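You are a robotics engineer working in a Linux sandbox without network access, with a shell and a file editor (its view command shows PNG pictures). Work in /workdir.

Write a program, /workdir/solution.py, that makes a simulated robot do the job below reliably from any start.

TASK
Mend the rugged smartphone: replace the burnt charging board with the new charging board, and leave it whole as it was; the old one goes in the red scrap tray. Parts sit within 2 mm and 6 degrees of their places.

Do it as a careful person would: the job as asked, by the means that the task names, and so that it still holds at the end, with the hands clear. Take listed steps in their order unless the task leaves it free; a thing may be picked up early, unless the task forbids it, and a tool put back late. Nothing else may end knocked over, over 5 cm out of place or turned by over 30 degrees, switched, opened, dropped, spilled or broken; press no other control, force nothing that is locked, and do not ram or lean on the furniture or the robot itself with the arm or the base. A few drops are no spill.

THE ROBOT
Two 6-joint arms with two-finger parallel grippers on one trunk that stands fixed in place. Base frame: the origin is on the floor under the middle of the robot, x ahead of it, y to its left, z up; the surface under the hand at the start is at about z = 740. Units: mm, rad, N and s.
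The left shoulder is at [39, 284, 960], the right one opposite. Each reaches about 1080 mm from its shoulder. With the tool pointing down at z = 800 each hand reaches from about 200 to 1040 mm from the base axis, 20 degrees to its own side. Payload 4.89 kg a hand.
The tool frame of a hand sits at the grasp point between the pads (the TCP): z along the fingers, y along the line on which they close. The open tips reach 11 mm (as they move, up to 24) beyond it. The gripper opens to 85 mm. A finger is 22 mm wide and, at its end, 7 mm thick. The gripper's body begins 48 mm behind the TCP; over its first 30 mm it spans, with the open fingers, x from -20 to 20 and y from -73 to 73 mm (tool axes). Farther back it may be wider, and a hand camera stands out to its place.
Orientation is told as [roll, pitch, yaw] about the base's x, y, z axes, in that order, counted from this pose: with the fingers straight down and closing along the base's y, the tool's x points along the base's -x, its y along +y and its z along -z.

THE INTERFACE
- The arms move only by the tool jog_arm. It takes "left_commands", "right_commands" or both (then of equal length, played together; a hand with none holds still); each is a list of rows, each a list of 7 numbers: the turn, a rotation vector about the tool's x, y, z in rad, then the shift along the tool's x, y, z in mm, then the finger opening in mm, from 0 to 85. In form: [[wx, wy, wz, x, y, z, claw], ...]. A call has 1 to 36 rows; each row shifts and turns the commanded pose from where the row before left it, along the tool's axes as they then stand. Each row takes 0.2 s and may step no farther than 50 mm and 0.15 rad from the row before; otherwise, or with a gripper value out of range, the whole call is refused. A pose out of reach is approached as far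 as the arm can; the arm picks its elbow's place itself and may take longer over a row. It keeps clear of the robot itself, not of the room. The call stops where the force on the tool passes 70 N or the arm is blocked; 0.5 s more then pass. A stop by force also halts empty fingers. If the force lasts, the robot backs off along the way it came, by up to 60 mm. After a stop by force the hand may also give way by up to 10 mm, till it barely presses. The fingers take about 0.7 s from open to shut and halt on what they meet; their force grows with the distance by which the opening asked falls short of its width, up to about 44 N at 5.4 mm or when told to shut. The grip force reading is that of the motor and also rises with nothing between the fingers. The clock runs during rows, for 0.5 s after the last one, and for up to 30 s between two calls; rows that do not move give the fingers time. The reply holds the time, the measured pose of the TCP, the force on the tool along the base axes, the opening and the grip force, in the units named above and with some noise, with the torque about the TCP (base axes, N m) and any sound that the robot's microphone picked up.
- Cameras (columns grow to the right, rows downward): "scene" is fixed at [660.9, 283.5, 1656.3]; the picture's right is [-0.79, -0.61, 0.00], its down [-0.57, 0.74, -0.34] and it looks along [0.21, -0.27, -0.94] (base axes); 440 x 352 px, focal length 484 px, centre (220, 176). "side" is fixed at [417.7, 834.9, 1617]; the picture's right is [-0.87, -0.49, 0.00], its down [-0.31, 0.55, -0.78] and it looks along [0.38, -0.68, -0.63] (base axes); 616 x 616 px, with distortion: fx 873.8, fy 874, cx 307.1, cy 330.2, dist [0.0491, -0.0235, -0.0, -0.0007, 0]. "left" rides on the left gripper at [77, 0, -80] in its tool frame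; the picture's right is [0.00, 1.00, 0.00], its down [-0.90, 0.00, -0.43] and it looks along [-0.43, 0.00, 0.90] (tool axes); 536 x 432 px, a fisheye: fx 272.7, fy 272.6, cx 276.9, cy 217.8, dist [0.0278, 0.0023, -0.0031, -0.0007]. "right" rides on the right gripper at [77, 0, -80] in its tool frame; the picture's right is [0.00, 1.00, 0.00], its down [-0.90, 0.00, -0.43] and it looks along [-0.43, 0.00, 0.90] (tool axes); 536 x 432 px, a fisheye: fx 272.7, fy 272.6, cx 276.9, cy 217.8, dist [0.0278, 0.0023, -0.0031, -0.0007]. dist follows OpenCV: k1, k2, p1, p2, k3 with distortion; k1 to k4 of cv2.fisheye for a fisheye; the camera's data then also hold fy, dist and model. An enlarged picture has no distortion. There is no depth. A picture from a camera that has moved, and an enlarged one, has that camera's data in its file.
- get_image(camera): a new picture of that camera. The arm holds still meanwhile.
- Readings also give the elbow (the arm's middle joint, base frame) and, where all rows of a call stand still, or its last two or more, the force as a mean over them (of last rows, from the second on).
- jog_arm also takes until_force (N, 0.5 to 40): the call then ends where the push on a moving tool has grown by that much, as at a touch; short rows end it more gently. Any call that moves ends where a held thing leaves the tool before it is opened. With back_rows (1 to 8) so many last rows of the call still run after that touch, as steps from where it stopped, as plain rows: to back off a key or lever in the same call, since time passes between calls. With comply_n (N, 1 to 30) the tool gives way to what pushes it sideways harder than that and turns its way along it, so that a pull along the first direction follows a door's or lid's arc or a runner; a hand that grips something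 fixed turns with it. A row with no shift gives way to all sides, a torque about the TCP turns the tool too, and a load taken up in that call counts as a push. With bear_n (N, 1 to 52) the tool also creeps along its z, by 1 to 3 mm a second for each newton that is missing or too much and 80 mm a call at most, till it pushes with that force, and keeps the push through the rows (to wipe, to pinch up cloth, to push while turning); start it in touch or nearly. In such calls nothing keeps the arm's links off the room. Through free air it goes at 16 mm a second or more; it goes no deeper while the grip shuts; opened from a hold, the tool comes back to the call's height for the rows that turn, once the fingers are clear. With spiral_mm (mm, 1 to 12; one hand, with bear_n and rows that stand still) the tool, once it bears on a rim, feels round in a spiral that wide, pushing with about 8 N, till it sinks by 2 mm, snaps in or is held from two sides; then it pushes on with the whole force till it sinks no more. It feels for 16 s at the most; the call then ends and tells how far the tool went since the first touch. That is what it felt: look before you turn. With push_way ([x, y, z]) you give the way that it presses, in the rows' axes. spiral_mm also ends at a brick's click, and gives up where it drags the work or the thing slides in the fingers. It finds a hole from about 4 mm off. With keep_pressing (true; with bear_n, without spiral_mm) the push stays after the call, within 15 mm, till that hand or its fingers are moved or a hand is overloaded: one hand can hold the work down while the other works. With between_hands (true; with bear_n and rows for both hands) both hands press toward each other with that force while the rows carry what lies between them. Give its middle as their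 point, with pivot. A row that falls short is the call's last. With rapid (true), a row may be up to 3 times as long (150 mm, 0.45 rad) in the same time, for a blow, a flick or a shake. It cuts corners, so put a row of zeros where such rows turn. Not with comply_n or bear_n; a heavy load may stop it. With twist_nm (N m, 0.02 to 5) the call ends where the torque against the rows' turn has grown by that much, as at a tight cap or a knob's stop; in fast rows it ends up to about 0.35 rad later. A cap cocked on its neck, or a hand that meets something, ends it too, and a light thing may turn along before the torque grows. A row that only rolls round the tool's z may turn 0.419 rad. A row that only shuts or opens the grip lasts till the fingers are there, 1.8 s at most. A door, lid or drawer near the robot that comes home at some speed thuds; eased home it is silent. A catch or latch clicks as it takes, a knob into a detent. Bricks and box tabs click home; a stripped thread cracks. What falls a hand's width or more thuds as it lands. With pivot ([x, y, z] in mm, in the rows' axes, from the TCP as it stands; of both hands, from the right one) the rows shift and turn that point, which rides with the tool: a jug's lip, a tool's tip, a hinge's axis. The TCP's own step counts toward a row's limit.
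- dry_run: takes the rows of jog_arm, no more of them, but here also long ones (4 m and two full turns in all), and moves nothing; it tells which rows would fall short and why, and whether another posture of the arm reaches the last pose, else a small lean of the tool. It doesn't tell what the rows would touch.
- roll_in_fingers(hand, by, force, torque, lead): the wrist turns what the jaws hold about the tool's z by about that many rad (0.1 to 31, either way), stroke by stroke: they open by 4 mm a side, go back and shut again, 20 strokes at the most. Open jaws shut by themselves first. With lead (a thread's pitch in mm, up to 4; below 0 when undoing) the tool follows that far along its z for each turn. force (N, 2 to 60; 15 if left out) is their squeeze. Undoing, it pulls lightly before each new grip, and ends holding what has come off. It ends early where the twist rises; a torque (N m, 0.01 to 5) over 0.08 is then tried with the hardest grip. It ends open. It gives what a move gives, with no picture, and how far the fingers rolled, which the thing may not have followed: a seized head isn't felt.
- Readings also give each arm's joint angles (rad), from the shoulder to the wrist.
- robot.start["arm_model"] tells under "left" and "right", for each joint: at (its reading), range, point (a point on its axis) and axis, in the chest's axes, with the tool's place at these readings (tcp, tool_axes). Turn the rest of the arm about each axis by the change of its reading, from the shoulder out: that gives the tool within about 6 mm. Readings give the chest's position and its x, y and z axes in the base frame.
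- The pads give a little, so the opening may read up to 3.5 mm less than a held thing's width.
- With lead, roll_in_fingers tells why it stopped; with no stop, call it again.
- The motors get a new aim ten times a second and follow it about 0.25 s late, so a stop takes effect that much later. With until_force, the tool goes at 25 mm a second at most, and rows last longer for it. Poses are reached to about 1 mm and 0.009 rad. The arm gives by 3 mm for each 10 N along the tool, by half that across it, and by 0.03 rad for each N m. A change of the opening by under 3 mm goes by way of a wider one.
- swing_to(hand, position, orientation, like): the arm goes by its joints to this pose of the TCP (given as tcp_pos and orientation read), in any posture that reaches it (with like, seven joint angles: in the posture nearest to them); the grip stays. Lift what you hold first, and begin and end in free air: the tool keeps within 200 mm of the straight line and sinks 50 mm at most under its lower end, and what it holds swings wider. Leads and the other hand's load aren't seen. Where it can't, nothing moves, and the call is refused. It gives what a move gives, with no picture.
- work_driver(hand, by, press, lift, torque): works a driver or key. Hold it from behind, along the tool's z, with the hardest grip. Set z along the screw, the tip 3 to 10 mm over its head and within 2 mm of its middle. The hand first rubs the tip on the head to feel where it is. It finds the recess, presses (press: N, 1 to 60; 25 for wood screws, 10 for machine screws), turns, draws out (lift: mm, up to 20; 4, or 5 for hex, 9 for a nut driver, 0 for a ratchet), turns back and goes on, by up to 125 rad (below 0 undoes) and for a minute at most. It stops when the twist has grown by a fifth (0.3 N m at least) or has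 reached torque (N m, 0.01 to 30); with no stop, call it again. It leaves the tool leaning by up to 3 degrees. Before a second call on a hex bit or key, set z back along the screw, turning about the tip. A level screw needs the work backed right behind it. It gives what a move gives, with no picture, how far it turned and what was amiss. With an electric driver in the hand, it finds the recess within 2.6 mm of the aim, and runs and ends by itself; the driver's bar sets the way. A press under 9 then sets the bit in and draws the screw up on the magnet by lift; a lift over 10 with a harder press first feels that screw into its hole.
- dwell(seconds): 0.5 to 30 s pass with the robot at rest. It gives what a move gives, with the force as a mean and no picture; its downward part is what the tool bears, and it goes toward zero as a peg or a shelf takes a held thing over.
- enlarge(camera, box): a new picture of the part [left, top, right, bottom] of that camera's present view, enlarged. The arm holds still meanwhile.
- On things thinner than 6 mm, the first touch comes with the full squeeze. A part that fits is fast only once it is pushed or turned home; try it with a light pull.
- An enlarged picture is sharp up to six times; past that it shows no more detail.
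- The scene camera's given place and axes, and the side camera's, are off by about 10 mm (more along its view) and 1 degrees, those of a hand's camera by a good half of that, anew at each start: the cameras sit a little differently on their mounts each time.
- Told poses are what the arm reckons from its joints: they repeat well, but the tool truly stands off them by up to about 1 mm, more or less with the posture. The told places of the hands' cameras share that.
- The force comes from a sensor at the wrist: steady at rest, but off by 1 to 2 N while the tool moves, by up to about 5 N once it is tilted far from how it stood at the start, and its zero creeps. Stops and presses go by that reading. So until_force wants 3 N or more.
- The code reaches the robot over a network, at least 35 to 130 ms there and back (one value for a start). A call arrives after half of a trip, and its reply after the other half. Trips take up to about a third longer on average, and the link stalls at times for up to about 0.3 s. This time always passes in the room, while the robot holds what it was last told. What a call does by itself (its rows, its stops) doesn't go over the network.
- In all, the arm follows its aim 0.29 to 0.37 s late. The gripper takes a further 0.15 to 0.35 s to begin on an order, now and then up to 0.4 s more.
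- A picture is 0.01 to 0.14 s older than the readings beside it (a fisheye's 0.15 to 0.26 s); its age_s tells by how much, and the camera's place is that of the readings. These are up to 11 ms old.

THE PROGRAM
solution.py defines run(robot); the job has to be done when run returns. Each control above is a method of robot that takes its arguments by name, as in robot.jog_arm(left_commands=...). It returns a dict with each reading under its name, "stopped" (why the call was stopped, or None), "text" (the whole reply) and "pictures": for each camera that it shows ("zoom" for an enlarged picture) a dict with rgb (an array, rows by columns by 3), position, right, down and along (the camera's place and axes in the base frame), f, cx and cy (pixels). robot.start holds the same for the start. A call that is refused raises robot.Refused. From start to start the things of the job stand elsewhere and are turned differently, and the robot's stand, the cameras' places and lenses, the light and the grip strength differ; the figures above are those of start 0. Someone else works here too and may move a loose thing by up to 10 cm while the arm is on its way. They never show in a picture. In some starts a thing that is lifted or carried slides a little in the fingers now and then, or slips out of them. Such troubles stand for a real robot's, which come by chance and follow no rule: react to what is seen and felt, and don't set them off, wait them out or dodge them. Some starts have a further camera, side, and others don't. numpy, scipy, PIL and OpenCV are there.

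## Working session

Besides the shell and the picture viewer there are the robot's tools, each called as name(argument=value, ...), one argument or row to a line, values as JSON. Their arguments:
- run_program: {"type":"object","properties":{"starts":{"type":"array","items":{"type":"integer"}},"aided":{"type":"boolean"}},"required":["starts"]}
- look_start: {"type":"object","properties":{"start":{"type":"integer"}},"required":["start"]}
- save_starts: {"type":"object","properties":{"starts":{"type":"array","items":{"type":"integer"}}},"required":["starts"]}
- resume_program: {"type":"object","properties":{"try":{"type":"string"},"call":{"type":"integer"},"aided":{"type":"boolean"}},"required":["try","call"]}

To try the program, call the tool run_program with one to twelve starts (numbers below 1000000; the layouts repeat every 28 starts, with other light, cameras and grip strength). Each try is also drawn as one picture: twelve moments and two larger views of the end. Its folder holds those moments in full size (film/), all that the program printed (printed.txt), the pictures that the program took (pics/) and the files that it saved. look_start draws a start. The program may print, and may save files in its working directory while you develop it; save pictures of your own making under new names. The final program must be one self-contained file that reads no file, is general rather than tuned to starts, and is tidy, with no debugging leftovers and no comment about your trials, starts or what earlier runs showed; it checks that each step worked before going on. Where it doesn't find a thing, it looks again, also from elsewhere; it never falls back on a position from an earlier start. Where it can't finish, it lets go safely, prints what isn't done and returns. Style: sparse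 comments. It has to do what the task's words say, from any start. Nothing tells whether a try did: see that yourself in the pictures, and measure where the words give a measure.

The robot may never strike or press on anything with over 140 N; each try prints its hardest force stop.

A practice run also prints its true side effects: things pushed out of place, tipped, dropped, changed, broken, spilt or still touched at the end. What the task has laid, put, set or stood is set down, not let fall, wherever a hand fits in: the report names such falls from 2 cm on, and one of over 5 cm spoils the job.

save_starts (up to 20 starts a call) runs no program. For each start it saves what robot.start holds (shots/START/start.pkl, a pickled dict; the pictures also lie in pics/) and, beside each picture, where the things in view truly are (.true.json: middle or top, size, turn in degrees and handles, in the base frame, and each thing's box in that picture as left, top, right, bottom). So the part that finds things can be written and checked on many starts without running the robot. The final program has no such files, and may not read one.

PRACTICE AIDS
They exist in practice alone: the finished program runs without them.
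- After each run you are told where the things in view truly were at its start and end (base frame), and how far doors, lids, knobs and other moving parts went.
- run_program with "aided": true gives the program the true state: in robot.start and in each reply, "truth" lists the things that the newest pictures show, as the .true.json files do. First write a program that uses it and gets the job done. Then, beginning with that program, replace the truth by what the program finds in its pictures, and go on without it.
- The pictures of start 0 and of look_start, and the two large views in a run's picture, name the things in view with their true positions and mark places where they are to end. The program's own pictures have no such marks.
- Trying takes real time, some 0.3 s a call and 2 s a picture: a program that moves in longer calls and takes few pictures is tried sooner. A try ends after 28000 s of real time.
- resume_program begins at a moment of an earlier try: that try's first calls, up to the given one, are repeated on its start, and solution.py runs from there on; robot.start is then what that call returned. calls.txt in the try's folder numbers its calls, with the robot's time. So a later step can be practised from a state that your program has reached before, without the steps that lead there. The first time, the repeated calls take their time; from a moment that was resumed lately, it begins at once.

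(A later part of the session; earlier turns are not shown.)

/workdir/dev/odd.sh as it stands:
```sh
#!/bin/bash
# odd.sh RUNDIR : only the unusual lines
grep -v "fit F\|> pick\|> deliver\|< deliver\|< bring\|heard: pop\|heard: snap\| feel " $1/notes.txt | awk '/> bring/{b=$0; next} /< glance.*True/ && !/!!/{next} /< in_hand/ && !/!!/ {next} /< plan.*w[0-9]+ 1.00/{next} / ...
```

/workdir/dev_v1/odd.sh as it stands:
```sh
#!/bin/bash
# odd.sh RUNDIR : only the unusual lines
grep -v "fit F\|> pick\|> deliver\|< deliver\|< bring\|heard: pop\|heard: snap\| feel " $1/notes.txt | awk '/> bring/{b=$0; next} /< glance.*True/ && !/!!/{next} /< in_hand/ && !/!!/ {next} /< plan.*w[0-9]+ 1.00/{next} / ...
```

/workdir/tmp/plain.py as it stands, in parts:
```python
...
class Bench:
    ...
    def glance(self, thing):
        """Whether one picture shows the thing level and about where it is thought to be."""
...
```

run_program(
  starts=[26,22,27,1071,1023,1009,1064,1056,1032,1048,1049,1074],
  aided=true,
)

```text
start 26: the program ran to its end; ended at 587 s after 355 calls; force stops 0; side effects: none; picture: runs/034_start26/film.png
truly, at the start (base frame, mm): charging board middle [716.0, -40.0, 753.0], turned -97.0 degrees; back cover middle [837.0, 100.0, 774.0], turned -90.0 degrees; rugged phone frame middle [837.0, 100.0, 763.0], turned -90.0 degrees; camera module middle [878.0, 112.0, 768.0], turned -90.0 degrees; corner guard middle [897.0, 123.0, 774.0], turned -90.0 degrees; corner guard middle [897.0, 77.0, 774.0], turned -90.0 degrees; corner guard middle [777.0, 123.0, 774.0], turned -90.0 degrees; corner guard middle [777.0, 77.0, 774.0], turned -90.0 degrees; red scrap tray top [962.0, -70.0, 744.0], turned -90.0 degrees; spares rest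 middle [716.0, -40.0, 745.0], turned -97.0 degrees
truly, at the end (base frame, mm): phone battery middle [831.0, 100.0, 761.0], turned -90.0 degrees; charging board middle [788.0, 100.0, 762.0], turned -91.0 degrees; back cover middle [837.0, 100.0, 774.0], turned -90.0 degrees; rugged phone frame middle [837.0, 100.0, 763.0], turned -90.0 degrees; main board middle [876.0, 100.0, 761.0], turned -90.0 degrees; camera module middle [878.0, 112.0, 768.0], turned -90.0 degrees; loudspeaker middle [784.0, 100.0, 766.0], turned -90.0 degrees; link cable middle [830.0, 95.0, 767.0], turned -90.0 degrees; corner guard middle [897.0, 123.0, 774.0], turned -90.0 degrees; corner guard middle [897.0, 77.0, 774.0], turned -90.0 degrees; corner guard middle [777.0, 123.0, 774.0], turned -90.0 degrees; corner guard middle [777.0, 77.0, 774.0], turned -90.0 degrees; burnt charging board middle [961.0, -70.0, 746.0], turned -99.0 degrees; red scrap tray top [962.0, -70.0, 744.0], turned -90.0 degrees; scrap tray middle [962.0, -70.0, 752.0], turned -90.0 degrees; pin block middle [872.0, -90.0, 745.0], turned -90.0 degrees
Done: the new charging board is in, the phone is closed and the burnt board is in the scrap tray.
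calls 355 t 586.7 cpu 46 drops 0

start 22: the program ran to its end; ended at 593 s after 373 calls; force stops 0; side effects: none; picture: runs/034_start22/film.png
truly, at the start (base frame, mm): charging board middle [807.0, 16.0, 753.0], turned -92.0 degrees; back cover middle [837.0, 100.0, 774.0], turned -90.0 degrees; rugged phone frame middle [837.0, 100.0, 763.0], turned -90.0 degrees; camera module middle [878.0, 112.0, 768.0], turned -90.0 degrees; corner guard middle [897.0, 123.0, 774.0], turned -90.0 degrees; corner guard middle [897.0, 77.0, 774.0], turned -90.0 degrees; corner guard middle [777.0, 123.0, 774.0], turned -90.0 degrees; corner guard middle [777.0, 77.0, 774.0], turned -90.0 degrees; red scrap tray top [962.0, -70.0, 744.0], turned -90.0 degrees; cover rest middle [797.0, 345.0, 745.0], turned -90.0 degrees; spares rest middle [807.0, 16.0, 745.0], turned -92.0 degrees
truly, at the end (base frame, mm): phone battery middle [831.0, 100.0, 761.0], turned -90.0 degrees; charging board middle [788.0, 100.0, 762.0], turned -90.0 degrees; back cover middle [837.0, 100.0, 774.0], turned -90.0 degrees; rugged phone frame middle [837.0, 100.0, 763.0], turned -90.0 degrees; main board middle [876.0, 100.0, 761.0], turned -90.0 degrees; camera module middle [878.0, 112.0, 768.0], turned -90.0 degrees; loudspeaker middle [784.0, 100.0, 766.0], turned -90.0 degrees; link cable middle [830.0, 95.0, 767.0], turned -90.0 degrees; corner guard middle [897.0, 123.0, 774.0], turned -91.0 degrees; corner guard middle [897.0, 77.0, 774.0], turned -90.0 degrees; corner guard middle [777.0, 123.0, 774.0], turned -90.0 degrees; corner guard middle [777.0, 77.0, 774.0], turned -90.0 degrees; burnt charging board middle [961.0, -70.0, 746.0], turned -100.0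 degrees; red scrap tray top [962.0, -70.0, 744.0], turned -90.0 degrees; spares rest middle [807.0, 16.0, 745.0], turned -92.0 degrees; scrap tray middle [962.0, -70.0, 752.0], turned -90.0 degrees
Done: the new charging board is in, the phone is closed and the burnt board is in the scrap tray.
calls 373 t 593.3 cpu 49 drops 0

start 27: the program ran to its end; ended at 628 s after 364 calls; force stops 0; side effects: none; picture: runs/034_start27/film.png
truly, at the start (base frame, mm): charging board middle [655.0, -109.0, 753.0], turned -63.0 degrees; back cover middle [787.0, 50.0, 774.0], turned -90.0 degrees; rugged phone frame middle [787.0, 50.0, 763.0], turned -90.0 degrees; camera module middle [828.0, 62.0, 768.0], turned -90.0 degrees; corner guard middle [847.0, 73.0, 774.0], turned -90.0 degrees; corner guard middle [847.0, 27.0, 774.0], turned -90.0 degrees; corner guard middle [727.0, 73.0, 774.0], turned -90.0 degrees; corner guard middle [727.0, 27.0, 774.0], turned -90.0 degrees; red scrap tray top [912.0, -120.0, 744.0], turned -90.0 degrees; spares rest middle [655.0, -109.0, 745.0], turned -63.0 degrees; cover rest middle [747.0, 295.0, 745.0], turned -90.0 degrees; pin block middle [822.0, -140.0, 745.0], turned -90.0 degrees; yellow lead middle [681.0, -517.0, 742.0]; yellow small plug middle [799.0, -494.0, 744.0], turned -90.0 degrees; yellow wide plug middle [799.0, -542.0, 744.0], turned -90.0 degrees; scrap tray middle [912.0, -120.0, 752.0], turned -90.0 degrees
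truly, at the end (base frame, mm): phone battery middle [781.0, 50.0, 761.0], turned -90.0 degrees; charging board middle [738.0, 50.0, 762.0], turned -91.0 degrees; back cover middle [787.0, 50.0, 774.0], turned -90.0 degrees; rugged phone frame middle [787.0, 50.0, 763.0], turned -90.0 degrees; main board middle [826.0, 50.0, 761.0], turned -90.0 degrees; camera module middle [828.0, 62.0, 768.0], turned -90.0 degrees; loudspeaker middle [734.0, 50.0, 766.0], turned -90.0 degrees; link cable middle [780.0, 45.0, 767.0], turned -90.0 degrees; corner guard middle [847.0, 73.0, 774.0], turned -90.0 degrees; corner guard middle [847.0, 27.0, 774.0], turned -90.0 degrees; corner guard middle [727.0, 73.0, 774.0], turned -90.0 degrees; corner guard middle [727.0, 27.0, 774.0], turned -90.0 degrees; burnt charging board middle [912.0, -120.0, 746.0], turned -100.0 degrees; red scrap tray top [912.0, -120.0, 744.0], turned -90.0 degrees; scrap tray middle [912.0, -120.0, 752.0], turned -90.0 degrees; pin block middle [822.0, -141.0, 745.0], turned -90.0 degrees
Done: the new charging board is in, the phone is closed and the burnt board is in the scrap tray.
calls 364 t 628.0 cpu 53 drops 0

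start 1071: the program ran to its end; ended at 626 s after 400 calls; force stops 0; side effects: none; picture: runs/034_start1071/film.png
truly, at the start (base frame, mm): charging board middle [760.0, 60.0, 753.0], turned -91.0 degrees; back cover middle [787.0, 150.0, 774.0], turned -90.0 degrees; rugged phone frame middle [787.0, 150.0, 763.0], turned -90.0 degrees; camera module middle [828.0, 162.0, 768.0], turned -90.0 degrees; corner guard middle [847.0, 173.0, 774.0], turned -90.0 degrees; corner guard middle [847.0, 127.0, 774.0], turned -90.0 degrees; corner guard middle [727.0, 173.0, 774.0], turned -90.0 degrees; corner guard middle [727.0, 127.0, 774.0], turned -90.0 degrees; red scrap tray top [633.0, 151.0, 744.0], turned 5.0 degrees; cover rest middle [747.0, 395.0, 745.0], turned -90.0 degrees; scrap tray middle [633.0, 151.0, 752.0], turned 5.0 degrees; spares rest middle [760.0, 60.0, 745.0], turned -91.0 degrees; pin block middle [822.0, -40.0, 745.0], turned -90.0 degrees; yellow lead middle [681.0, -417.0, 742.0]
truly, at the end (base frame, mm): phone battery middle [781.0, 150.0, 761.0], turned -90.0 degrees; charging board middle [738.0, 150.0, 762.0], turned -91.0 degrees; back cover middle [787.0, 150.0, 774.0], turned -90.0 degrees; rugged phone frame middle [787.0, 150.0, 763.0], turned -90.0 degrees; main board middle [826.0, 150.0, 761.0], turned -90.0 degrees; camera module middle [828.0, 162.0, 768.0], turned -90.0 degrees; loudspeaker middle [734.0, 150.0, 766.0], turned -90.0 degrees; link cable middle [780.0, 145.0, 767.0], turned -90.0 degrees; corner guard middle [847.0, 173.0, 774.0], turned -91.0 degrees; corner guard middle [847.0, 127.0, 774.0], turned -90.0 degrees; corner guard middle [727.0, 173.0, 774.0], turned -90.0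 degrees; corner guard middle [727.0, 127.0, 774.0], turned -90.0 degrees; burnt charging board middle [633.0, 151.0, 746.0], turned -84.0 degrees; red scrap tray top [633.0, 151.0, 744.0], turned 5.0 degrees; spares rest middle [760.0, 60.0, 745.0], turned -91.0 degrees; pin block middle [822.0, -40.0, 745.0], turned -90.0 degrees
Done: the new charging board is in, the phone is closed and the burnt board is in the scrap tray.
calls 400 t 625.8 cpu 32 drops 0

start 1023: the program ran to its end; ended at 648 s after 388 calls; force stops 0; side effects: none; picture: runs/034_start1023/film.png
truly, at the start (base frame, mm): charging board middle [616.0, -2.0, 753.0], turned -56.0 degrees; back cover middle [787.0, 100.0, 774.0], turned -90.0 degrees; rugged phone frame middle [787.0, 100.0, 763.0], turned -90.0 degrees; camera module middle [828.0, 112.0, 768.0], turned -90.0 degrees; corner guard middle [847.0, 123.0, 774.0], turned -90.0 degrees; corner guard middle [847.0, 77.0, 774.0], turned -90.0 degrees; corner guard middle [727.0, 123.0, 774.0], turned -90.0 degrees; corner guard middle [727.0, 77.0, 774.0], turned -90.0 degrees; red scrap tray top [912.0, -70.0, 744.0], turned -90.0 degrees; cover rest middle [747.0, 345.0, 745.0], turned -90.0 degrees; spares rest middle [616.0, -2.0, 745.0], turned -56.0 degrees; pin block middle [822.0, -90.0, 745.0], turned -90.0 degrees
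truly, at the end (base frame, mm): phone battery middle [781.0, 100.0, 761.0], turned -90.0 degrees; charging board middle [738.0, 100.0, 762.0], turned -91.0 degrees; back cover middle [787.0, 100.0, 774.0], turned -90.0 degrees; rugged phone frame middle [787.0, 100.0, 763.0], turned -90.0 degrees; main board middle [826.0, 100.0, 761.0], turned -90.0 degrees; camera module middle [828.0, 112.0, 768.0], turned -90.0 degrees; loudspeaker middle [734.0, 100.0, 766.0], turned -90.0 degrees; link cable middle [780.0, 95.0, 767.0], turned -90.0 degrees; corner guard middle [847.0, 123.0, 774.0], turned -91.0 degrees; corner guard middle [847.0, 77.0, 774.0], turned -90.0 degrees; corner guard middle [727.0, 123.0, 774.0], turned -91.0 degrees; corner guard middle [727.0, 77.0, 774.0], turned -90.0 degrees; burnt charging board middle [912.0, -70.0, 746.0], turned -89.0 degrees; red scrap tray top [912.0, -70.0, 744.0], turned -90.0 degrees; scrap tray middle [912.0, -70.0, 752.0], turned -90.0 degrees; pin block middle [822.0, -90.0, 745.0], turned -90.0 degrees
Done: the new charging board is in, the phone is closed and the burnt board is in the scrap tray.
calls 388 t 648.4 cpu 83 drops 0

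start 1009: the program ran to its end; ended at 625 s after 389 calls; force stops 0; side effects: none; picture: runs/034_start1009/film.png
truly, at the start (base frame, mm): charging board middle [706.0, 1.0, 753.0], turned -82.0 degrees; back cover middle [837.0, 100.0, 774.0], turned -90.0 degrees; rugged phone frame middle [837.0, 100.0, 763.0], turned -90.0 degrees; camera module middle [878.0, 112.0, 768.0], turned -90.0 degrees; corner guard middle [897.0, 123.0, 774.0], turned -90.0 degrees; corner guard middle [897.0, 77.0, 774.0], turned -90.0 degrees; corner guard middle [777.0, 123.0, 774.0], turned -90.0 degrees; corner guard middle [777.0, 77.0, 774.0], turned -90.0 degrees; red scrap tray top [962.0, -70.0, 744.0], turned -90.0 degrees; cover rest middle [797.0, 345.0, 745.0], turned -90.0 degrees; spares rest middle [706.0, 1.0, 745.0], turned -82.0 degrees
truly, at the end (base frame, mm): phone battery middle [831.0, 100.0, 761.0], turned -90.0 degrees; charging board middle [788.0, 100.0, 762.0], turned -91.0 degrees; back cover middle [837.0, 100.0, 774.0], turned -90.0 degrees; rugged phone frame middle [837.0, 100.0, 763.0], turned -90.0 degrees; main board middle [876.0, 100.0, 761.0], turned -90.0 degrees; camera module middle [878.0, 112.0, 768.0], turned -90.0 degrees; loudspeaker middle [784.0, 100.0, 766.0], turned -90.0 degrees; link cable middle [830.0, 95.0, 767.0], turned -90.0 degrees; corner guard middle [897.0, 123.0, 774.0], turned -91.0 degrees; corner guard middle [897.0, 77.0, 774.0], turned -90.0 degrees; corner guard middle [777.0, 123.0, 774.0], turned -90.0 degrees; corner guard middle [777.0, 77.0, 774.0], turned -90.0 degrees; burnt charging board middle [962.0, -70.0, 746.0], turned -99.0 degrees; red scrap tray top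 [962.0, -70.0, 744.0], turned -90.0 degrees; scrap tray middle [962.0, -70.0, 752.0], turned -90.0 degrees; leaflet middle [1121.0, 49.0, 873.0], turned -89.0 degrees
Done: the new charging board is in, the phone is closed and the burnt board is in the scrap tray.
calls 389 t 625.0 cpu 47 drops 0

start 1064: the program ran to its end; ended at 638 s after 414 calls; force stops 0; side effects: none; picture: runs/034_start1064/film.png
truly, at the start (base frame, mm): charging board middle [736.0, -25.0, 753.0], turned -55.0 degrees; back cover middle [787.0, 100.0, 774.0], turned -90.0 degrees; rugged phone frame middle [787.0, 100.0, 763.0], turned -90.0 degrees; camera module middle [828.0, 112.0, 768.0], turned -90.0 degrees; corner guard middle [847.0, 123.0, 774.0], turned -90.0 degrees; corner guard middle [847.0, 77.0, 774.0], turned -90.0 degrees; corner guard middle [727.0, 123.0, 774.0], turned -90.0 degrees; corner guard middle [727.0, 77.0, 774.0], turned -90.0 degrees; red scrap tray top [912.0, -70.0, 744.0], turned -90.0 degrees; cover rest middle [747.0, 345.0, 745.0], turned -90.0 degrees; spares rest middle [736.0, -25.0, 745.0], turned -55.0 degrees; pin block middle [822.0, -90.0, 745.0], turned -90.0 degrees; yellow lead middle [681.0, -467.0, 742.0]; purple shorts middle [717.0, 759.0, 774.0], its own corners (two of the hem, then the upper outer ends) [[633.0, 700.0, 745.0], [717.0, 678.0, 745.0], [811.0, 751.0, 763.0], [776.0, 712.0, 745.0]], the middle of its top edge [827.0, 782.0, 746.0], 19% lying open; wash basket middle [722.0, 760.0, 765.0], turned -90.0 degrees
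truly, at the end (base frame, mm): phone battery middle [781.0, 100.0, 761.0], turned -90.0 degrees; charging board middle [738.0, 100.0, 762.0], turned -91.0 degrees; back cover middle [787.0, 100.0, 774.0], turned -90.0 degrees; rugged phone frame middle [787.0, 100.0, 763.0], turned -90.0 degrees; main board middle [826.0, 100.0, 761.0], turned -90.0 degrees; camera module middle [828.0, 112.0, 768.0], turned -90.0 degrees; loudspeaker middle [734.0, 100.0, 766.0], turned -90.0 degrees; link cable middle [780.0, 95.0, 767.0], turned -90.0 degrees; corner guard middle [847.0, 123.0, 774.0], turned -90.0 degrees; corner guard middle [847.0, 77.0, 774.0], turned -90.0 degrees; corner guard middle [727.0, 123.0, 774.0], turned -90.0 degrees; corner guard middle [727.0, 77.0, 774.0], turned -90.0 degrees; burnt charging board middle [911.0, -70.0, 746.0], turned -89.0 degrees; red scrap tray top [912.0, -70.0, 744.0], turned -90.0 degrees; spares rest middle [736.0, -25.0, 745.0], turned -55.0 degrees; scrap tray middle [912.0, -70.0, 752.0], turned -90.0 degrees
Done: the new charging board is in, the phone is closed and the burnt board is in the scrap tray.
calls 414 t 637.9 cpu 34 drops 0

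start 1056: the program ran to its end; ended at 589 s after 409 calls; force stops 0; side effects: none; picture: runs/034_start1056/film.png
truly, at the start (base frame, mm): charging board middle [639.0, 66.0, 753.0], turned -83.0 degrees; back cover middle [787.0, 150.0, 774.0], turned -90.0 degrees; rugged phone frame middle [787.0, 150.0, 763.0], turned -90.0 degrees; camera module middle [828.0, 162.0, 768.0], turned -90.0 degrees; corner guard middle [847.0, 173.0, 774.0], turned -90.0 degrees; corner guard middle [847.0, 127.0, 774.0], turned -90.0 degrees; corner guard middle [727.0, 173.0, 774.0], turned -90.0 degrees; corner guard middle [727.0, 127.0, 774.0], turned -90.0 degrees; red scrap tray top [912.0, -20.0, 744.0], turned -90.0 degrees; cover rest middle [747.0, 395.0, 745.0], turned -90.0 degrees; spares rest middle [639.0, 66.0, 745.0], turned -83.0 degrees; pin block middle [822.0, -40.0, 745.0], turned -90.0 degrees
truly, at the end (base frame, mm): phone battery middle [781.0, 150.0, 761.0], turned -90.0 degrees; charging board middle [738.0, 150.0, 762.0], turned -92.0 degrees; back cover middle [787.0, 150.0, 774.0], turned -90.0 degrees; rugged phone frame middle [787.0, 150.0, 763.0], turned -90.0 degrees; main board middle [826.0, 150.0, 761.0], turned -90.0 degrees; camera module middle [828.0, 162.0, 768.0], turned -90.0 degrees; loudspeaker middle [734.0, 150.0, 766.0], turned -90.0 degrees; link cable middle [780.0, 145.0, 767.0], turned -90.0 degrees; corner guard middle [847.0, 173.0, 774.0], turned -91.0 degrees; corner guard middle [847.0, 127.0, 774.0], turned -90.0 degrees; corner guard middle [727.0, 173.0, 774.0], turned -90.0 degrees; corner guard middle [727.0, 127.0, 774.0], turned -90.0 degrees; burnt charging board middle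 [911.0, -20.0, 746.0], turned -89.0 degrees; red scrap tray top [912.0, -20.0, 744.0], turned -90.0 degrees; scrap tray middle [912.0, -20.0, 752.0], turned -90.0 degrees; pin block middle [822.0, -40.0, 745.0], turned -90.0 degrees
Done: the new charging board is in, the phone is closed and the burnt board is in the scrap tray.
calls 409 t 588.8 cpu 33 drops 0

start 1032: the program ran to its end; ended at 639 s after 396 calls; force stops 0; side effects: none; picture: runs/034_start1032/film.png
truly, at the start (base frame, mm): charging board middle [677.0, 26.0, 753.0], turned -67.0 degrees; back cover middle [787.0, 100.0, 774.0], turned -90.0 degrees; rugged phone frame middle [787.0, 100.0, 763.0], turned -90.0 degrees; camera module middle [828.0, 112.0, 768.0], turned -90.0 degrees; corner guard middle [847.0, 123.0, 774.0], turned -90.0 degrees; corner guard middle [847.0, 77.0, 774.0], turned -90.0 degrees; corner guard middle [727.0, 123.0, 774.0], turned -90.0 degrees; corner guard middle [727.0, 77.0, 774.0], turned -90.0 degrees; red scrap tray top [912.0, -70.0, 744.0], turned -90.0 degrees; cover rest middle [747.0, 345.0, 745.0], turned -90.0 degrees; spares rest middle [677.0, 26.0, 745.0], turned -67.0 degrees; pin block middle [822.0, -90.0, 745.0], turned -90.0 degrees; yellow lead middle [681.0, -467.0, 742.0]; yellow small plug middle [799.0, -444.0, 744.0], turned -90.0 degrees
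truly, at the end (base frame, mm): phone battery middle [781.0, 100.0, 761.0], turned -90.0 degrees; charging board middle [738.0, 100.0, 762.0], turned -91.0 degrees; back cover middle [787.0, 100.0, 774.0], turned -90.0 degrees; rugged phone frame middle [787.0, 100.0, 763.0], turned -90.0 degrees; main board middle [826.0, 100.0, 761.0], turned -90.0 degrees; camera module middle [828.0, 112.0, 768.0], turned -90.0 degrees; loudspeaker middle [734.0, 100.0, 766.0], turned -90.0 degrees; link cable middle [780.0, 95.0, 767.0], turned -90.0 degrees; corner guard middle [847.0, 123.0, 774.0], turned -91.0 degrees; corner guard middle [847.0, 77.0, 774.0], turned -90.0 degrees; corner guard middle [727.0, 123.0, 774.0], turned -90.0 degrees; corner guard middle [727.0, 77.0, 774.0], turned -91.0 degrees; burnt charging board middle [912.0, -70.0, 746.0], turned -89.0 degrees; red scrap tray top [912.0, -70.0, 744.0], turned -90.0 degrees; scrap tray middle [912.0, -70.0, 752.0], turned -90.0 degrees; pin block middle [822.0, -90.0, 745.0], turned -90.0 degrees
Done: the new charging board is in, the phone is closed and the burnt board is in the scrap tray.
calls 396 t 638.6 cpu 43 drops 0

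start 1048: the program ran to its end; ended at 609 s after 381 calls; force stops 0; side effects: none; picture: runs/034_start1048/film.png
truly, at the start (base frame, mm): charging board middle [728.0, -101.0, 753.0], turned -96.0 degrees; back cover middle [837.0, 50.0, 774.0], turned -90.0 degrees; rugged phone frame middle [837.0, 50.0, 763.0], turned -90.0 degrees; camera module middle [878.0, 62.0, 768.0], turned -90.0 degrees; corner guard middle [897.0, 73.0, 774.0], turned -90.0 degrees; corner guard middle [897.0, 27.0, 774.0], turned -90.0 degrees; corner guard middle [777.0, 73.0, 774.0], turned -90.0 degrees; corner guard middle [777.0, 27.0, 774.0], turned -90.0 degrees; red scrap tray top [962.0, -120.0, 744.0], turned -90.0 degrees; cover rest middle [797.0, 295.0, 745.0], turned -90.0 degrees; spares rest middle [728.0, -101.0, 745.0], turned -96.0 degrees; pin block middle [872.0, -140.0, 745.0], turned -90.0 degrees; yellow lead middle [731.0, -517.0, 742.0]
truly, at the end (base frame, mm): phone battery middle [831.0, 50.0, 761.0], turned -90.0 degrees; charging board middle [788.0, 50.0, 762.0], turned -91.0 degrees; back cover middle [837.0, 49.0, 774.0], turned -90.0 degrees; rugged phone frame middle [837.0, 50.0, 763.0], turned -90.0 degrees; main board middle [876.0, 50.0, 761.0], turned -90.0 degrees; camera module middle [878.0, 62.0, 768.0], turned -90.0 degrees; loudspeaker middle [784.0, 50.0, 766.0], turned -90.0 degrees; link cable middle [830.0, 45.0, 767.0], turned -90.0 degrees; corner guard middle [897.0, 73.0, 774.0], turned -91.0 degrees; corner guard middle [897.0, 27.0, 774.0], turned -90.0 degrees; corner guard middle [777.0, 73.0, 774.0], turned -90.0 degrees; corner guard middle [777.0, 27.0, 774.0], turned -90.0 degrees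; burnt charging board middle [963.0, -120.0, 746.0], turned -109.0 degrees; red scrap tray top [962.0, -120.0, 744.0], turned -90.0 degrees; scrap tray middle [962.0, -120.0, 752.0], turned -90.0 degrees; pin block middle [872.0, -140.0, 745.0], turned -90.0 degrees
Done: the new charging board is in, the phone is closed and the burnt board is in the scrap tray.
calls 381 t 608.8 cpu 52 drops 0

start 1049: the program ran to its end; ended at 633 s after 395 calls; force stops 0; side effects: none; picture: runs/034_start1049/film.png
truly, at the start (base frame, mm): charging board middle [694.0, -9.0, 753.0], turned -53.0 degrees; back cover middle [837.0, 100.0, 774.0], turned -90.0 degrees; rugged phone frame middle [837.0, 100.0, 763.0], turned -90.0 degrees; camera module middle [878.0, 112.0, 768.0], turned -90.0 degrees; corner guard middle [897.0, 123.0, 774.0], turned -90.0 degrees; corner guard middle [897.0, 77.0, 774.0], turned -90.0 degrees; corner guard middle [777.0, 123.0, 774.0], turned -90.0 degrees; corner guard middle [777.0, 77.0, 774.0], turned -90.0 degrees; red scrap tray top [962.0, -70.0, 744.0], turned -90.0 degrees; cover rest middle [797.0, 345.0, 745.0], turned -90.0 degrees; spares rest middle [694.0, -9.0, 745.0], turned -53.0 degrees; pin block middle [872.0, -90.0, 745.0], turned -90.0 degrees
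truly, at the end (base frame, mm): phone battery middle [831.0, 100.0, 761.0], turned -90.0 degrees; charging board middle [788.0, 100.0, 762.0], turned -91.0 degrees; back cover middle [838.0, 100.0, 774.0], turned -90.0 degrees; rugged phone frame middle [837.0, 100.0, 763.0], turned -90.0 degrees; main board middle [876.0, 100.0, 761.0], turned -90.0 degrees; camera module middle [878.0, 112.0, 768.0], turned -90.0 degrees; loudspeaker middle [784.0, 100.0, 766.0], turned -90.0 degrees; link cable middle [830.0, 95.0, 767.0], turned -90.0 degrees; corner guard middle [897.0, 123.0, 774.0], turned -90.0 degrees; corner guard middle [897.0, 77.0, 774.0], turned -90.0 degrees; corner guard middle [777.0, 123.0, 774.0], turned -90.0 degrees; corner guard middle [777.0, 77.0, 774.0], turned -90.0 degrees; burnt charging board middle [961.0, -70.0, 746.0], turned -99.0 degrees; red scrap tray top [962.0, -70.0, 744.0], turned -90.0 degrees; scrap tray middle [962.0, -70.0, 752.0], turned -90.0 degrees; pin block middle [872.0, -90.0, 745.0], turned -90.0 degrees
Done: the new charging board is in, the phone is closed and the burnt board is in the scrap tray.
calls 395 t 633.0 cpu 59 drops 0

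start 1074: the program ran to its end; ended at 606 s after 400 calls; force stops 0; side effects: none; picture: runs/034_start1074/film.png
truly, at the start (base frame, mm): charging board middle [657.0, 33.0, 753.0], turned -66.0 degrees; back cover middle [837.0, 100.0, 774.0], turned -90.0 degrees; rugged phone frame middle [837.0, 100.0, 763.0], turned -90.0 degrees; camera module middle [878.0, 112.0, 768.0], turned -90.0 degrees; corner guard middle [897.0, 123.0, 774.0], turned -90.0 degrees; corner guard middle [897.0, 77.0, 774.0], turned -90.0 degrees; corner guard middle [777.0, 123.0, 774.0], turned -90.0 degrees; corner guard middle [777.0, 77.0, 774.0], turned -90.0 degrees; red scrap tray top [962.0, -70.0, 744.0], turned -90.0 degrees; spares rest middle [657.0, 33.0, 745.0], turned -66.0 degrees; cover rest middle [797.0, 345.0, 745.0], turned -90.0 degrees; pin block middle [872.0, -90.0, 745.0], turned -90.0 degrees; yellow lead middle [731.0, -467.0, 742.0]
truly, at the end (base frame, mm): phone battery middle [831.0, 99.0, 761.0], turned -90.0 degrees; charging board middle [788.0, 100.0, 762.0], turned -91.0 degrees; back cover middle [837.0, 100.0, 774.0], turned -90.0 degrees; rugged phone frame middle [837.0, 100.0, 763.0], turned -90.0 degrees; main board middle [876.0, 100.0, 761.0], turned -90.0 degrees; camera module middle [878.0, 112.0, 768.0], turned -90.0 degrees; loudspeaker middle [784.0, 100.0, 766.0], turned -90.0 degrees; link cable middle [830.0, 95.0, 767.0], turned -90.0 degrees; corner guard middle [897.0, 123.0, 774.0], turned -90.0 degrees; corner guard middle [897.0, 77.0, 774.0], turned -90.0 degrees; corner guard middle [777.0, 123.0, 774.0], turned -90.0 degrees; corner guard middle [777.0, 77.0, 774.0], turned -90.0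 degrees; burnt charging board middle [963.0, -70.0, 746.0], turned -99.0 degrees; red scrap tray top [962.0, -70.0, 744.0], turned -90.0 degrees; scrap tray middle [962.0, -70.0, 752.0], turned -90.0 degrees; pin block middle [872.0, -90.0, 745.0], turned -90.0 degrees
Done: the new charging board is in, the phone is closed and the burnt board is in the scrap tray.
calls 400 t 605.8 cpu 44 drops 0
```

```bash
cd /workdir; cat > dev/near.sh <<'E'
#!/bin/bash
# near.sh PREFIX : one line per run with counts of unusual events
for r in runs/$1_*; do n=$r/notes.txt
echo "$(basename $r) gains $(grep -o 'gains \[[^]]*\]' $n | cut -c7-) glanceFalse $(grep -c '< glance.*False' $n) find $(grep -c '> find' $n) examine $(grep -c '> examine' $n) press $(grep -c '> press' $n) nudge $(grep -c '> nudge' $n) failpick $(grep -c '< pick   ' $n) feels $(grep -c ' feel ' $n) picks $(grep -c '> pick' $n) upset $(grep -c 'set_aside [a-z]' $n) bigerr $(grep '< glance\|< in_hand' $n | grep -c '!!')"
done
E
chmod +x dev/near.sh; dev/near.sh 034; grep -h "< glance.*False\|> press\|> find\|!!" runs/034_*/notes.txt | grep -v identify | cut -c1-210 | head -40
```

```text
034_start1009 gains [0.96 1.   1.02] glanceFalse 0 find 0 examine 5 press 0 nudge 0 failpick 0 feels 19 picks 16 upset 0 bigerr 0
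034_start1023 gains [1.07 1.   0.97] glanceFalse 0 find 2 examine 6 press 0 nudge 0 failpick 0 feels 15 picks 17 upset 2 bigerr 1
034_start1032 gains [0.98 1.   1.04] glanceFalse 0 find 0 examine 6 press 1 nudge 0 failpick 0 feels 16 picks 16 upset 0 bigerr 1
034_start1048 gains [1.02 1.   0.97] glanceFalse 0 find 0 examine 6 press 0 nudge 0 failpick 0 feels 21 picks 16 upset 0 bigerr 0
034_start1049 gains [1.1  1.   0.95] glanceFalse 1 find 1 examine 7 press 0 nudge 0 failpick 0 feels 20 picks 16 upset 0 bigerr 1
034_start1056 gains [0.99 1.   0.99] glanceFalse 0 find 0 examine 4 press 0 nudge 0 failpick 0 feels 22 picks 16 upset 0 bigerr 0
034_start1064 gains [1.04 1.   0.94] glanceFalse 0 find 0 examine 4 press 0 nudge 0 failpick 0 feels 19 picks 16 upset 0 bigerr 0
034_start1071 gains [1.18 1.   0.92] glanceFalse 0 find 0 examine 4 press 0 nudge 0 failpick 0 feels 25 picks 16 upset 0 bigerr 0
034_start1074 gains [1.   1.   1.01] glanceFalse 0 find 0 examine 5 press 0 nudge 0 failpick 0 feels 21 picks 16 upset 0 bigerr 0
034_start22 gains [1.06 1.   0.94] glanceFalse 0 find 0 examine 6 press 0 nudge 0 failpick 0 feels 16 picks 16 upset 0 bigerr 0
034_start26 gains [1.24 1.   0.87] glanceFalse 0 find 0 examine 5 press 0 nudge 0 failpick 0 feels 17 picks 16 upset 0 bigerr 0
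034_start27 gains [1.   1.   1.01] glanceFalse 0 find 0 examine 7 press 1 nudge 0 failpick 0 feels 17 picks 16 upset 0 bigerr 1
 184  295.0  387    > find loudspeaker [772.6, 160.8, 772.1]
 202  346.3  459    > find burnt charging board [798.6, 39.6, 790.1]
 226  424.0  566    < glance burnt charging board True [911.0 -70.9 745.4|0 -6 1] !!err [-1.2, -0.9, 1.9] true [912.0, -70.0, 746.0] yaw 1.0 tilt 0 (mine 1 6) 
 199  333.0  428    < glance scrap tray True [915.5 -70.2 739.5|0 0 90] !!err [3.5, -0.2, 0.0] true [912.0, -70.0, 744.0] yaw 0.0 tilt None (mine 90 0) 
 339  537.5  670    > press corner guard 3
 270  428.8  574    < glance link cable False [790.0 -21.8 739.8|0 -0 0] !!err [46.0, 81.2, -0.2] true [744.0, -103.0, 742.0] yaw -6.0 tilt 0 (mine 0 0) 
 276  442.1  590    < examine   [790.0 -21.8 739.8|0 -0 0] !!err [46.0, 81.2, -0.2] true [744.0, -103.0, 742.0] yaw -6.0 tilt 0 (mine 0 0) cpu 1.7
 276  442.1  590    > find link cable [790.0, -21.8, 739.8]
 292  497.3  646    < glance corner guard 4 True [728.2 73.5 771.8|-0 -0 0] !!err [1.2, 0.5, -1.7] true [727.0, 73.0, 775.0] yaw 0.0 tilt 0 (mine 0 0) 
 298  510.9  665    > press corner guard 4
```

```bash
cd /workdir; grep -n "link cable" runs/034_start1049/notes.txt | grep -v "fit F" | cut -c1-200 | sed -n 1,40p | tail -32; echo; dev/odd.sh runs/034_start27 190 | tail -12; echo;  dev/odd.sh runs/034_start1032 190 | tail -12
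```

```text
118: 142  239.1  336  > bring link cable P(mat)
120: 144  241.7  340    < glance link cable True [829.5 94.6 764.8|0 -0 -0] err [-0.6, -0.4, -0.2] true [830.0, 95.0, 767.0] yaw 0.0 tilt 0 (mine -0 0) 
121: 144  241.7  340    < plan link cable (G([0.0 0.0 24.6|0 0 0] w10 1.00) P(mat) [789.8 -22.3 0.0|0 0 0])  
122: 144  241.7  340    > pick link cable G([0.0 0.0 24.6|0 0 0] w10 1.00)
125: 152  253.0  348    > deliver link cable G([0.9 0.0 25.5|0 -0 0] w10 1.00) P(mat) [789.8 -22.3 0.0|0 0 0]
129: 154  256.3  353      < in_hand link cable G([0.9 0.3 25.5|0 -0 0] w10 1.00) moved [0.0 -0.3 0.0|0 -0 0] err [-1.0, -0.2, 0.2] true [790.0, -22.0, 781.0] yaw 0.0 tilt 0 (mine -0 0) 
130: 157  261.2  357      feel link cable True  dz 0.4 before [-0.12  0.09] after [-0.12 -0.11] df [-0.3  0.2  1.2]
133: 161  266.3  362    < glance link cable True [790.0 -21.8 739.8|0 -0 0] err [-1.0, 0.2, -0.2] true [791.0, -22.0, 742.0] yaw 0.0 tilt 0 (mine 0 0) 
228: 268  426.3  570  > bring link cable P(phone)
230: 270  428.8  574    < glance link cable False [790.0 -21.8 739.8|0 -0 0] !!err [46.0, 81.2, -0.2] true [744.0, -103.0, 742.0] yaw -6.0 tilt 0 (mine 0 0) 
231: 270  428.8  574    > examine link cable [790.0 -21.8 739.8|0 -0 0]
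232: 276  442.1  589      < guesses link cable ()  
233: 276  442.1  590      < identify link cable F([786.2 -21.8 743.6|69 69 69] sh0.00 sc-119)  !!err [44.2, 81.2, 1.6] true [744.0, -103.0, 742.0] yaw -6.0 tilt 0 (mine 104 90) cpu 1.2
235: 276  442.1  590    > find link cable [790.0, -21.8, 739.8]
236: 280  449.9  600      < guesses link cable ([743.1 -100.0 745.8|0 0 174] [747.0 -84.3 775.8|0 0 174] [878.3 -51.0 751.8|0 0 90] [874.4 -88.3 757.8|0 0 90]..)  
237: 280  449.9  600      < identify link cable F([744.2 -102.5 740.9|0 -2 174] sh0.94 sc140)  err [0.2, 0.5, 0.9] true [744.0, -103.0, 742.0] yaw -6.0 tilt 0 (mine 174 1) 
238: 280  449.9  601      < identify link cable F([744.9 -90.4 763.9|30 9 -171] sh0.34 sc-46)  !!err [0.2, 12.4, 23.8] true [744.0, -103.0, 742.0] yaw -6.0 tilt 0 (mine -173 21) 
239: 280  449.9  602      < identify link cable F([880.2 -53.4 749.0|-31 3 78] sh0.35 sc-39)  !!err [135.7, 50.4, 8.7] true [744.0, -103.0, 742.0] yaw -6.0 tilt 0 (mine 83 28) 
240: 280  449.9  602      < identify link cable F([876.2 -89.5 755.6|-14 -15 90] sh0.33 sc-33)  !!err [131.6, 13.5, 15.5] true [744.0, -103.0, 742.0] yaw -6.0 tilt 0 (mine 90 18) 
241: 280  449.9  603      < identify link cable F([757.6 -103.8 741.3|-0 -4 174] sh0.36 sc-6)  !!err [13.5, -0.9, 1.3] true [744.0, -103.0, 742.0] yaw -6.0 tilt 0 (mine 174 2) 
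242: 280  449.9  604      < identify link cable F([724.6 -100.4 743.8|10 179 8] sh0.35 sc-8)  !!err [-19.4, 2.8, -0.2] true [744.0, -103.0, 742.0] yaw -6.0 tilt 0 (mine -6 175) 
243: 280  449.9  604      < identify link cable F([869.9 -111.2 764.5|-2 12 84] sh0.22 sc-53)  !!err [126.2, -7.9, 24.4] true [744.0, -103.0, 742.0] yaw -6.0 tilt 0 (mine 84 11) 
244: 280  449.9  605      < identify link cable F([868.3 -81.3 767.6|3 -22 97] sh0.34 sc-24)  !!err [124.0, 21.2, 27.5] true [744.0, -103.0, 742.0] yaw -6.0 tilt 0 (mine 97 19) 
245: 280  449.9  605      > examine link cable [744.2 -102.5 740.9|0 -2 174]
246: 286  468.8  624        < guesses link cable ([743.8 -102.8 739.8|0 0 174] [761.5 -106.7 748.8|0 0 174] [747.7 -118.5 742.8|0 0 24])  
247: 286  468.8  629        < identify link cable F([743.9 -102.9 740.0|-0 2 174] sh0.90 sc155)  err [-0.1, 0.2, 0.0] true [744.0, -103.0, 742.0] yaw -6.0 tilt 0 (mine 174 1) cpu 4.1
250: 286  468.8  629    < plan link cable (G([0.0 0.0 24.6|0 0 0] w10 1.00) P(phone) [0.0 0.0 0.0|0 0 0])  
251: 286  468.8  629    > pick link cable G([0.0 0.0 24.6|0 0 0] w10 1.00)
253: 292  484.3  644    > deliver link cable G([-0.0 0.0 24.4|0 0 0] w10 1.00) P(phone) [0.0 0.0 0.0|0 0 0]
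257: 294  488.5  651      < in_hand link cable G([-0.0 0.1 24.4|0 0 0] w10 1.00) moved [-0.0 -0.1 -0.0|0 -0 0] err [-0.6, -0.2, -0.3] true [830.0, 95.0, 782.0] yaw 0.0 tilt 1 (mine -0 0) 
259: 297  493.1  657      feel link cable True snap dz -0.1 before [ 0.19 -0.04] after [-0.11  0.06] df [-1.6  0.5 -0.3]
262: 301  498.2  662    < glance link cable True [829.6 94.6 764.8|0 -0 -0] err [-0.4, -0.4, -0.2] true [830.0, 95.0, 767.0] yaw 0.0 tilt 0 (mine -0 0) 

 273  466.7  607  > bring corner guard 4 P(phone)
 292  497.3  646    < glance corner guard 4 True [728.2 73.5 771.8|-0 -0 0] !!err [1.2, 0.5, -1.7] true [727.0, 73.0, 775.0] yaw 0.0 tilt 0 (mine 0 0) 
 292  497.3  646    > examine corner guard 4 [728.2 73.5 771.8|-0 -0 0]
 298  510.9  662      < guesses corner guard 4 ([727.2 73.7 773.1|0 0 89])  
 298  510.9  665      < identify corner guard 4 F([727.2 73.8 773.1|-0 -2 180] sh0.99 sc79)  err [0.2, 0.7, -0.4] true [727.0, 73.0, 775.0] yaw 0.0 tilt 0 (mine 180 1) cpu 3.3
 298  510.9  665    < examine  F([727.2 73.8 773.1|1 -0 -0] sh0.99 sc79) [727.2 73.8 773.1|1 -0 -0] err [0.2, 0.7, -0.4] true [727.0, 73.0, 775.0] yaw 0.0 tilt 0 (mine -0 1) cpu 3.6
 298  510.9  665    > press corner guard 4
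 301  524.2  676    < press    
 301  524.2  676    > examine corner guard 4 [727.2 73.8 773.1|1 -0 -0]
 307  537.9  690      < guesses corner guard 4 ([726.9 73.4 771.8|0 0 89])  
 307  537.9  693      < identify corner guard 4 F([726.9 73.4 771.8|1 -0 90] sh0.99 sc73)  err [-0.1, 0.4, -0.7] true [727.0, 73.0, 774.0] yaw 0.0 tilt 0 (mine 90 1) cpu 3.1
 307  537.9  693    < examine  F([726.9 73.4 771.8|1 0 -0] sh0.99 sc73) [726.9 73.4 771.8|1 0 -0] err [-0.1, 0.4, -0.7] true [727.0, 73.0, 774.0] yaw 0.0 tilt 0 (mine -0 1) cpu 3.5

 199  333.0  428    < glance scrap tray True [915.5 -70.2 739.5|0 0 90] !!err [3.5, -0.2, 0.0] true [912.0, -70.0, 744.0] yaw 0.0 tilt None (mine 90 0) 
 315  497.2  619  > bring corner guard 3 P(phone)
 333  523.9  649    > examine corner guard 3 [727.9 76.7 772.2|-0 0 -0]
 339  537.5  665      < guesses corner guard 3 ([727.1 76.4 773.4|0 0 -0] [736.3 80.9 776.3|0 0 32])  
 339  537.5  670      < identify corner guard 3 F([727.1 76.4 773.4|-2 0 -1] sh1.00 sc81)  err [0.1, -0.5, -0.1] true [727.0, 77.0, 775.0] yaw -1.0 tilt 0 (mine -1 2) cpu 4.5
 339  537.5  670    < examine  F([727.1 76.4 773.4|-2 0 -1] sh1.00 sc81) [727.1 76.4 773.4|-2 0 -1] err [0.1, -0.5, -0.1] true [727.0, 77.0, 775.0] yaw -1.0 tilt 0 (mine -1 2) cpu 5.0
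 339  537.5  670    > press corner guard 3
 342  551.7  683    < press    
 342  551.7  683    > examine corner guard 3 [727.1 76.4 773.4|-2 0 -1]
 348  565.2  699      < guesses corner guard 3 ([726.9 76.7 772.2|0 0 89] [722.5 75.7 787.5|0 0 54])  
 348  565.2  704      < identify corner guard 3 F([726.9 76.7 772.2|-1 0 -1] sh1.00 sc82)  err [-0.1, -0.2, -0.3] true [727.0, 77.0, 774.0] yaw -1.0 tilt 0 (mine -1 1) cpu 4.7
 348  565.2  704    < examine  F([726.9 76.7 772.2|-1 0 -1] sh1.00 sc82) [726.9 76.7 772.2|-1 0 -1] err [-0.1, -0.2, -0.3] true [727.0, 77.0, 774.0] yaw -1.0 tilt 0 (mine -1 1) cpu 5.1
```

```bash
cd /workdir; dev/odd.sh runs/034_start1023 190 | grep -v "identify\|guesses" | tail -32; grep -h " feel " runs/034_*/notes.txt | awk '{print $5,$6,$7}' | sed 's/ [0-9]$//; s/ True//; s/ False//' | sort | uniq -c
```

```text
  18   36.0   47  < gauge  True gains [1.07 1.   0.97] table 740.6 mount [ -0.03  -7.23 -11.21] [-0.21  0.31  0.53] [787.2 99.2 740.6|0 0 -0] err [0.2, -0.8, 0.0] true [787.0, 100.0, 763.0] 
  22   42.1   83  > examine pin block [820.8 -90.0 740.6|0 0 0]
  24   51.2   91  < examine  F([821.6 -90.7 740.1|0 0 -0] sh0.92 sc77) [821.6 -90.7 740.1|0 0 -0] err [-0.4, -0.7, 0.1] true [822.0, -90.0, 745.0] yaw 0.0 tilt 0 (mine -0 0) 
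  24   51.2   91  > examine scrap tray [919.2 -72.8 740.6|0 0 86]
  26   53.9   95  < examine  F([912.1 -71.1 740.3|0 0 90] sh0.97 sc41) [912.1 -71.1 740.3|0 0 90] err [0.1, -1.1, 0.0] true [912.0, -70.0, 744.0] yaw 0.0 tilt None (mine 90 0) 
  26   53.9   95  > examine cover rest [739.2 343.2 740.6|0 0 0]
  28   57.9  101  < examine  F([747.5 344.2 739.7|0 0 -0] sh0.98 sc69) [747.5 344.2 739.7|0 0 -0] err [0.5, -0.8, 0.2] true [747.0, 345.0, 745.0] yaw 0.0 tilt 0 (mine -0 0) 
  28   57.9  125  > examine new charging board [616.3 -2.6 750.9|0 0 35]
  34   77.2  165  < examine  F([616.6 -2.7 751.0|2 -2 34] sh0.99 sc97) [616.6 -2.7 751.0|2 -2 34] err [0.6, -0.8, 0.5] true [616.0, -2.0, 753.0] yaw 34.0 tilt 0 (mine 34 2) cpu 11.4
 127  213.1  299  > bring back cover P(cover rest)
 149  244.8  332  < free_spots link cable ([740.2 -22.8 0.0|0 0 0] [812.2 220.2 0.0|0 0 0] [761.2 217.2 0.0|0 0 0])  
 149  244.8  332  > bring link cable P(mat)
 170  275.6  367  < free_spots loudspeaker ([788.2 202.2 0.0|0 0 0] [737.2 202.2 0.0|0 0 0] [839.2 202.2 0.0|0 0 0])  
 170  275.6  367  > bring loudspeaker P(mat)
 184  295.0  387      . the held thing left the tool; the commanded pose is now the   [799.2, 202.4, 777.2] [-0.6, -0.4, -1.1] 0.0
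 184  295.0  387      x deliver Upset()
 184  295.0  387    > set_aside loudspeaker
 184  295.0  387    < set_aside    
 184  295.0  387    > find loudspeaker [772.6, 160.8, 772.1]
 188  299.7  406      > examine loudspeaker [789.0 209.0 740.5|-0 -1 -0]
 194  323.1  437      < examine  F([789.2 209.1 740.7|0 0 -0] sh0.97 sc209) [789.2 209.1 740.7|0 0 -0] err [0.2, -0.9, 0.2] true [789.0, 210.0, 743.0] yaw 0.0 tilt 0 (mine -0 0) cpu 7.0
 194  323.1  437    < find   [789.2 209.1 740.7|0 0 -0] err [0.2, -0.9, 0.2] true [789.0, 210.0, 743.0] yaw 0.0 tilt 0 (mine -0 0) cpu 18.0
 194  323.1  437  > bring burnt charging board P(scrap tray)
 202  346.3  459      . the held thing left the tool; the commanded pose is now the   [832.0, 6.7, 806.3] [1.3, -1.0, -0.8] 0.0
 202  346.3  459      x deliver Upset()
 202  346.3  459    > set_aside burnt charging board
 202  346.3  459    < set_aside    
 202  346.3  459    > find burnt charging board [798.6, 39.6, 790.1]
 206  351.7  488      > examine burnt charging board [866.4 13.6 739.5|-5 -2 -106]
 212  384.2  530      < examine  F([866.0 13.7 740.7|-0 -0 -106] sh0.95 sc150) [866.0 13.7 740.7|-0 -0 -106] err [-0.0, -0.3, 1.2] true [866.0, 14.0, 742.0] yaw 256.0 tilt 0 (mine -106 0) cp
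 212  384.2  530    < find   [866.0 13.7 740.7|-0 -0 -106] err [-0.0, -0.3, 1.2] true [866.0, 14.0, 742.0] yaw 256.0 tilt 0 (mine -106 0) cpu 33.1
 226  424.0  566    < glance burnt charging board True [911.0 -70.9 745.4|0 -6 1] !!err [-1.2, -0.9, 1.9] true [912.0, -70.0, 746.0] yaw 1.0 tilt 0 (mine 1 6) 
     29 back cover
     12 burnt charging board
    105 corner guard
     24 link cable
     11 loudspeaker dz
     12 loudspeaker snap
     35 new charging board
```

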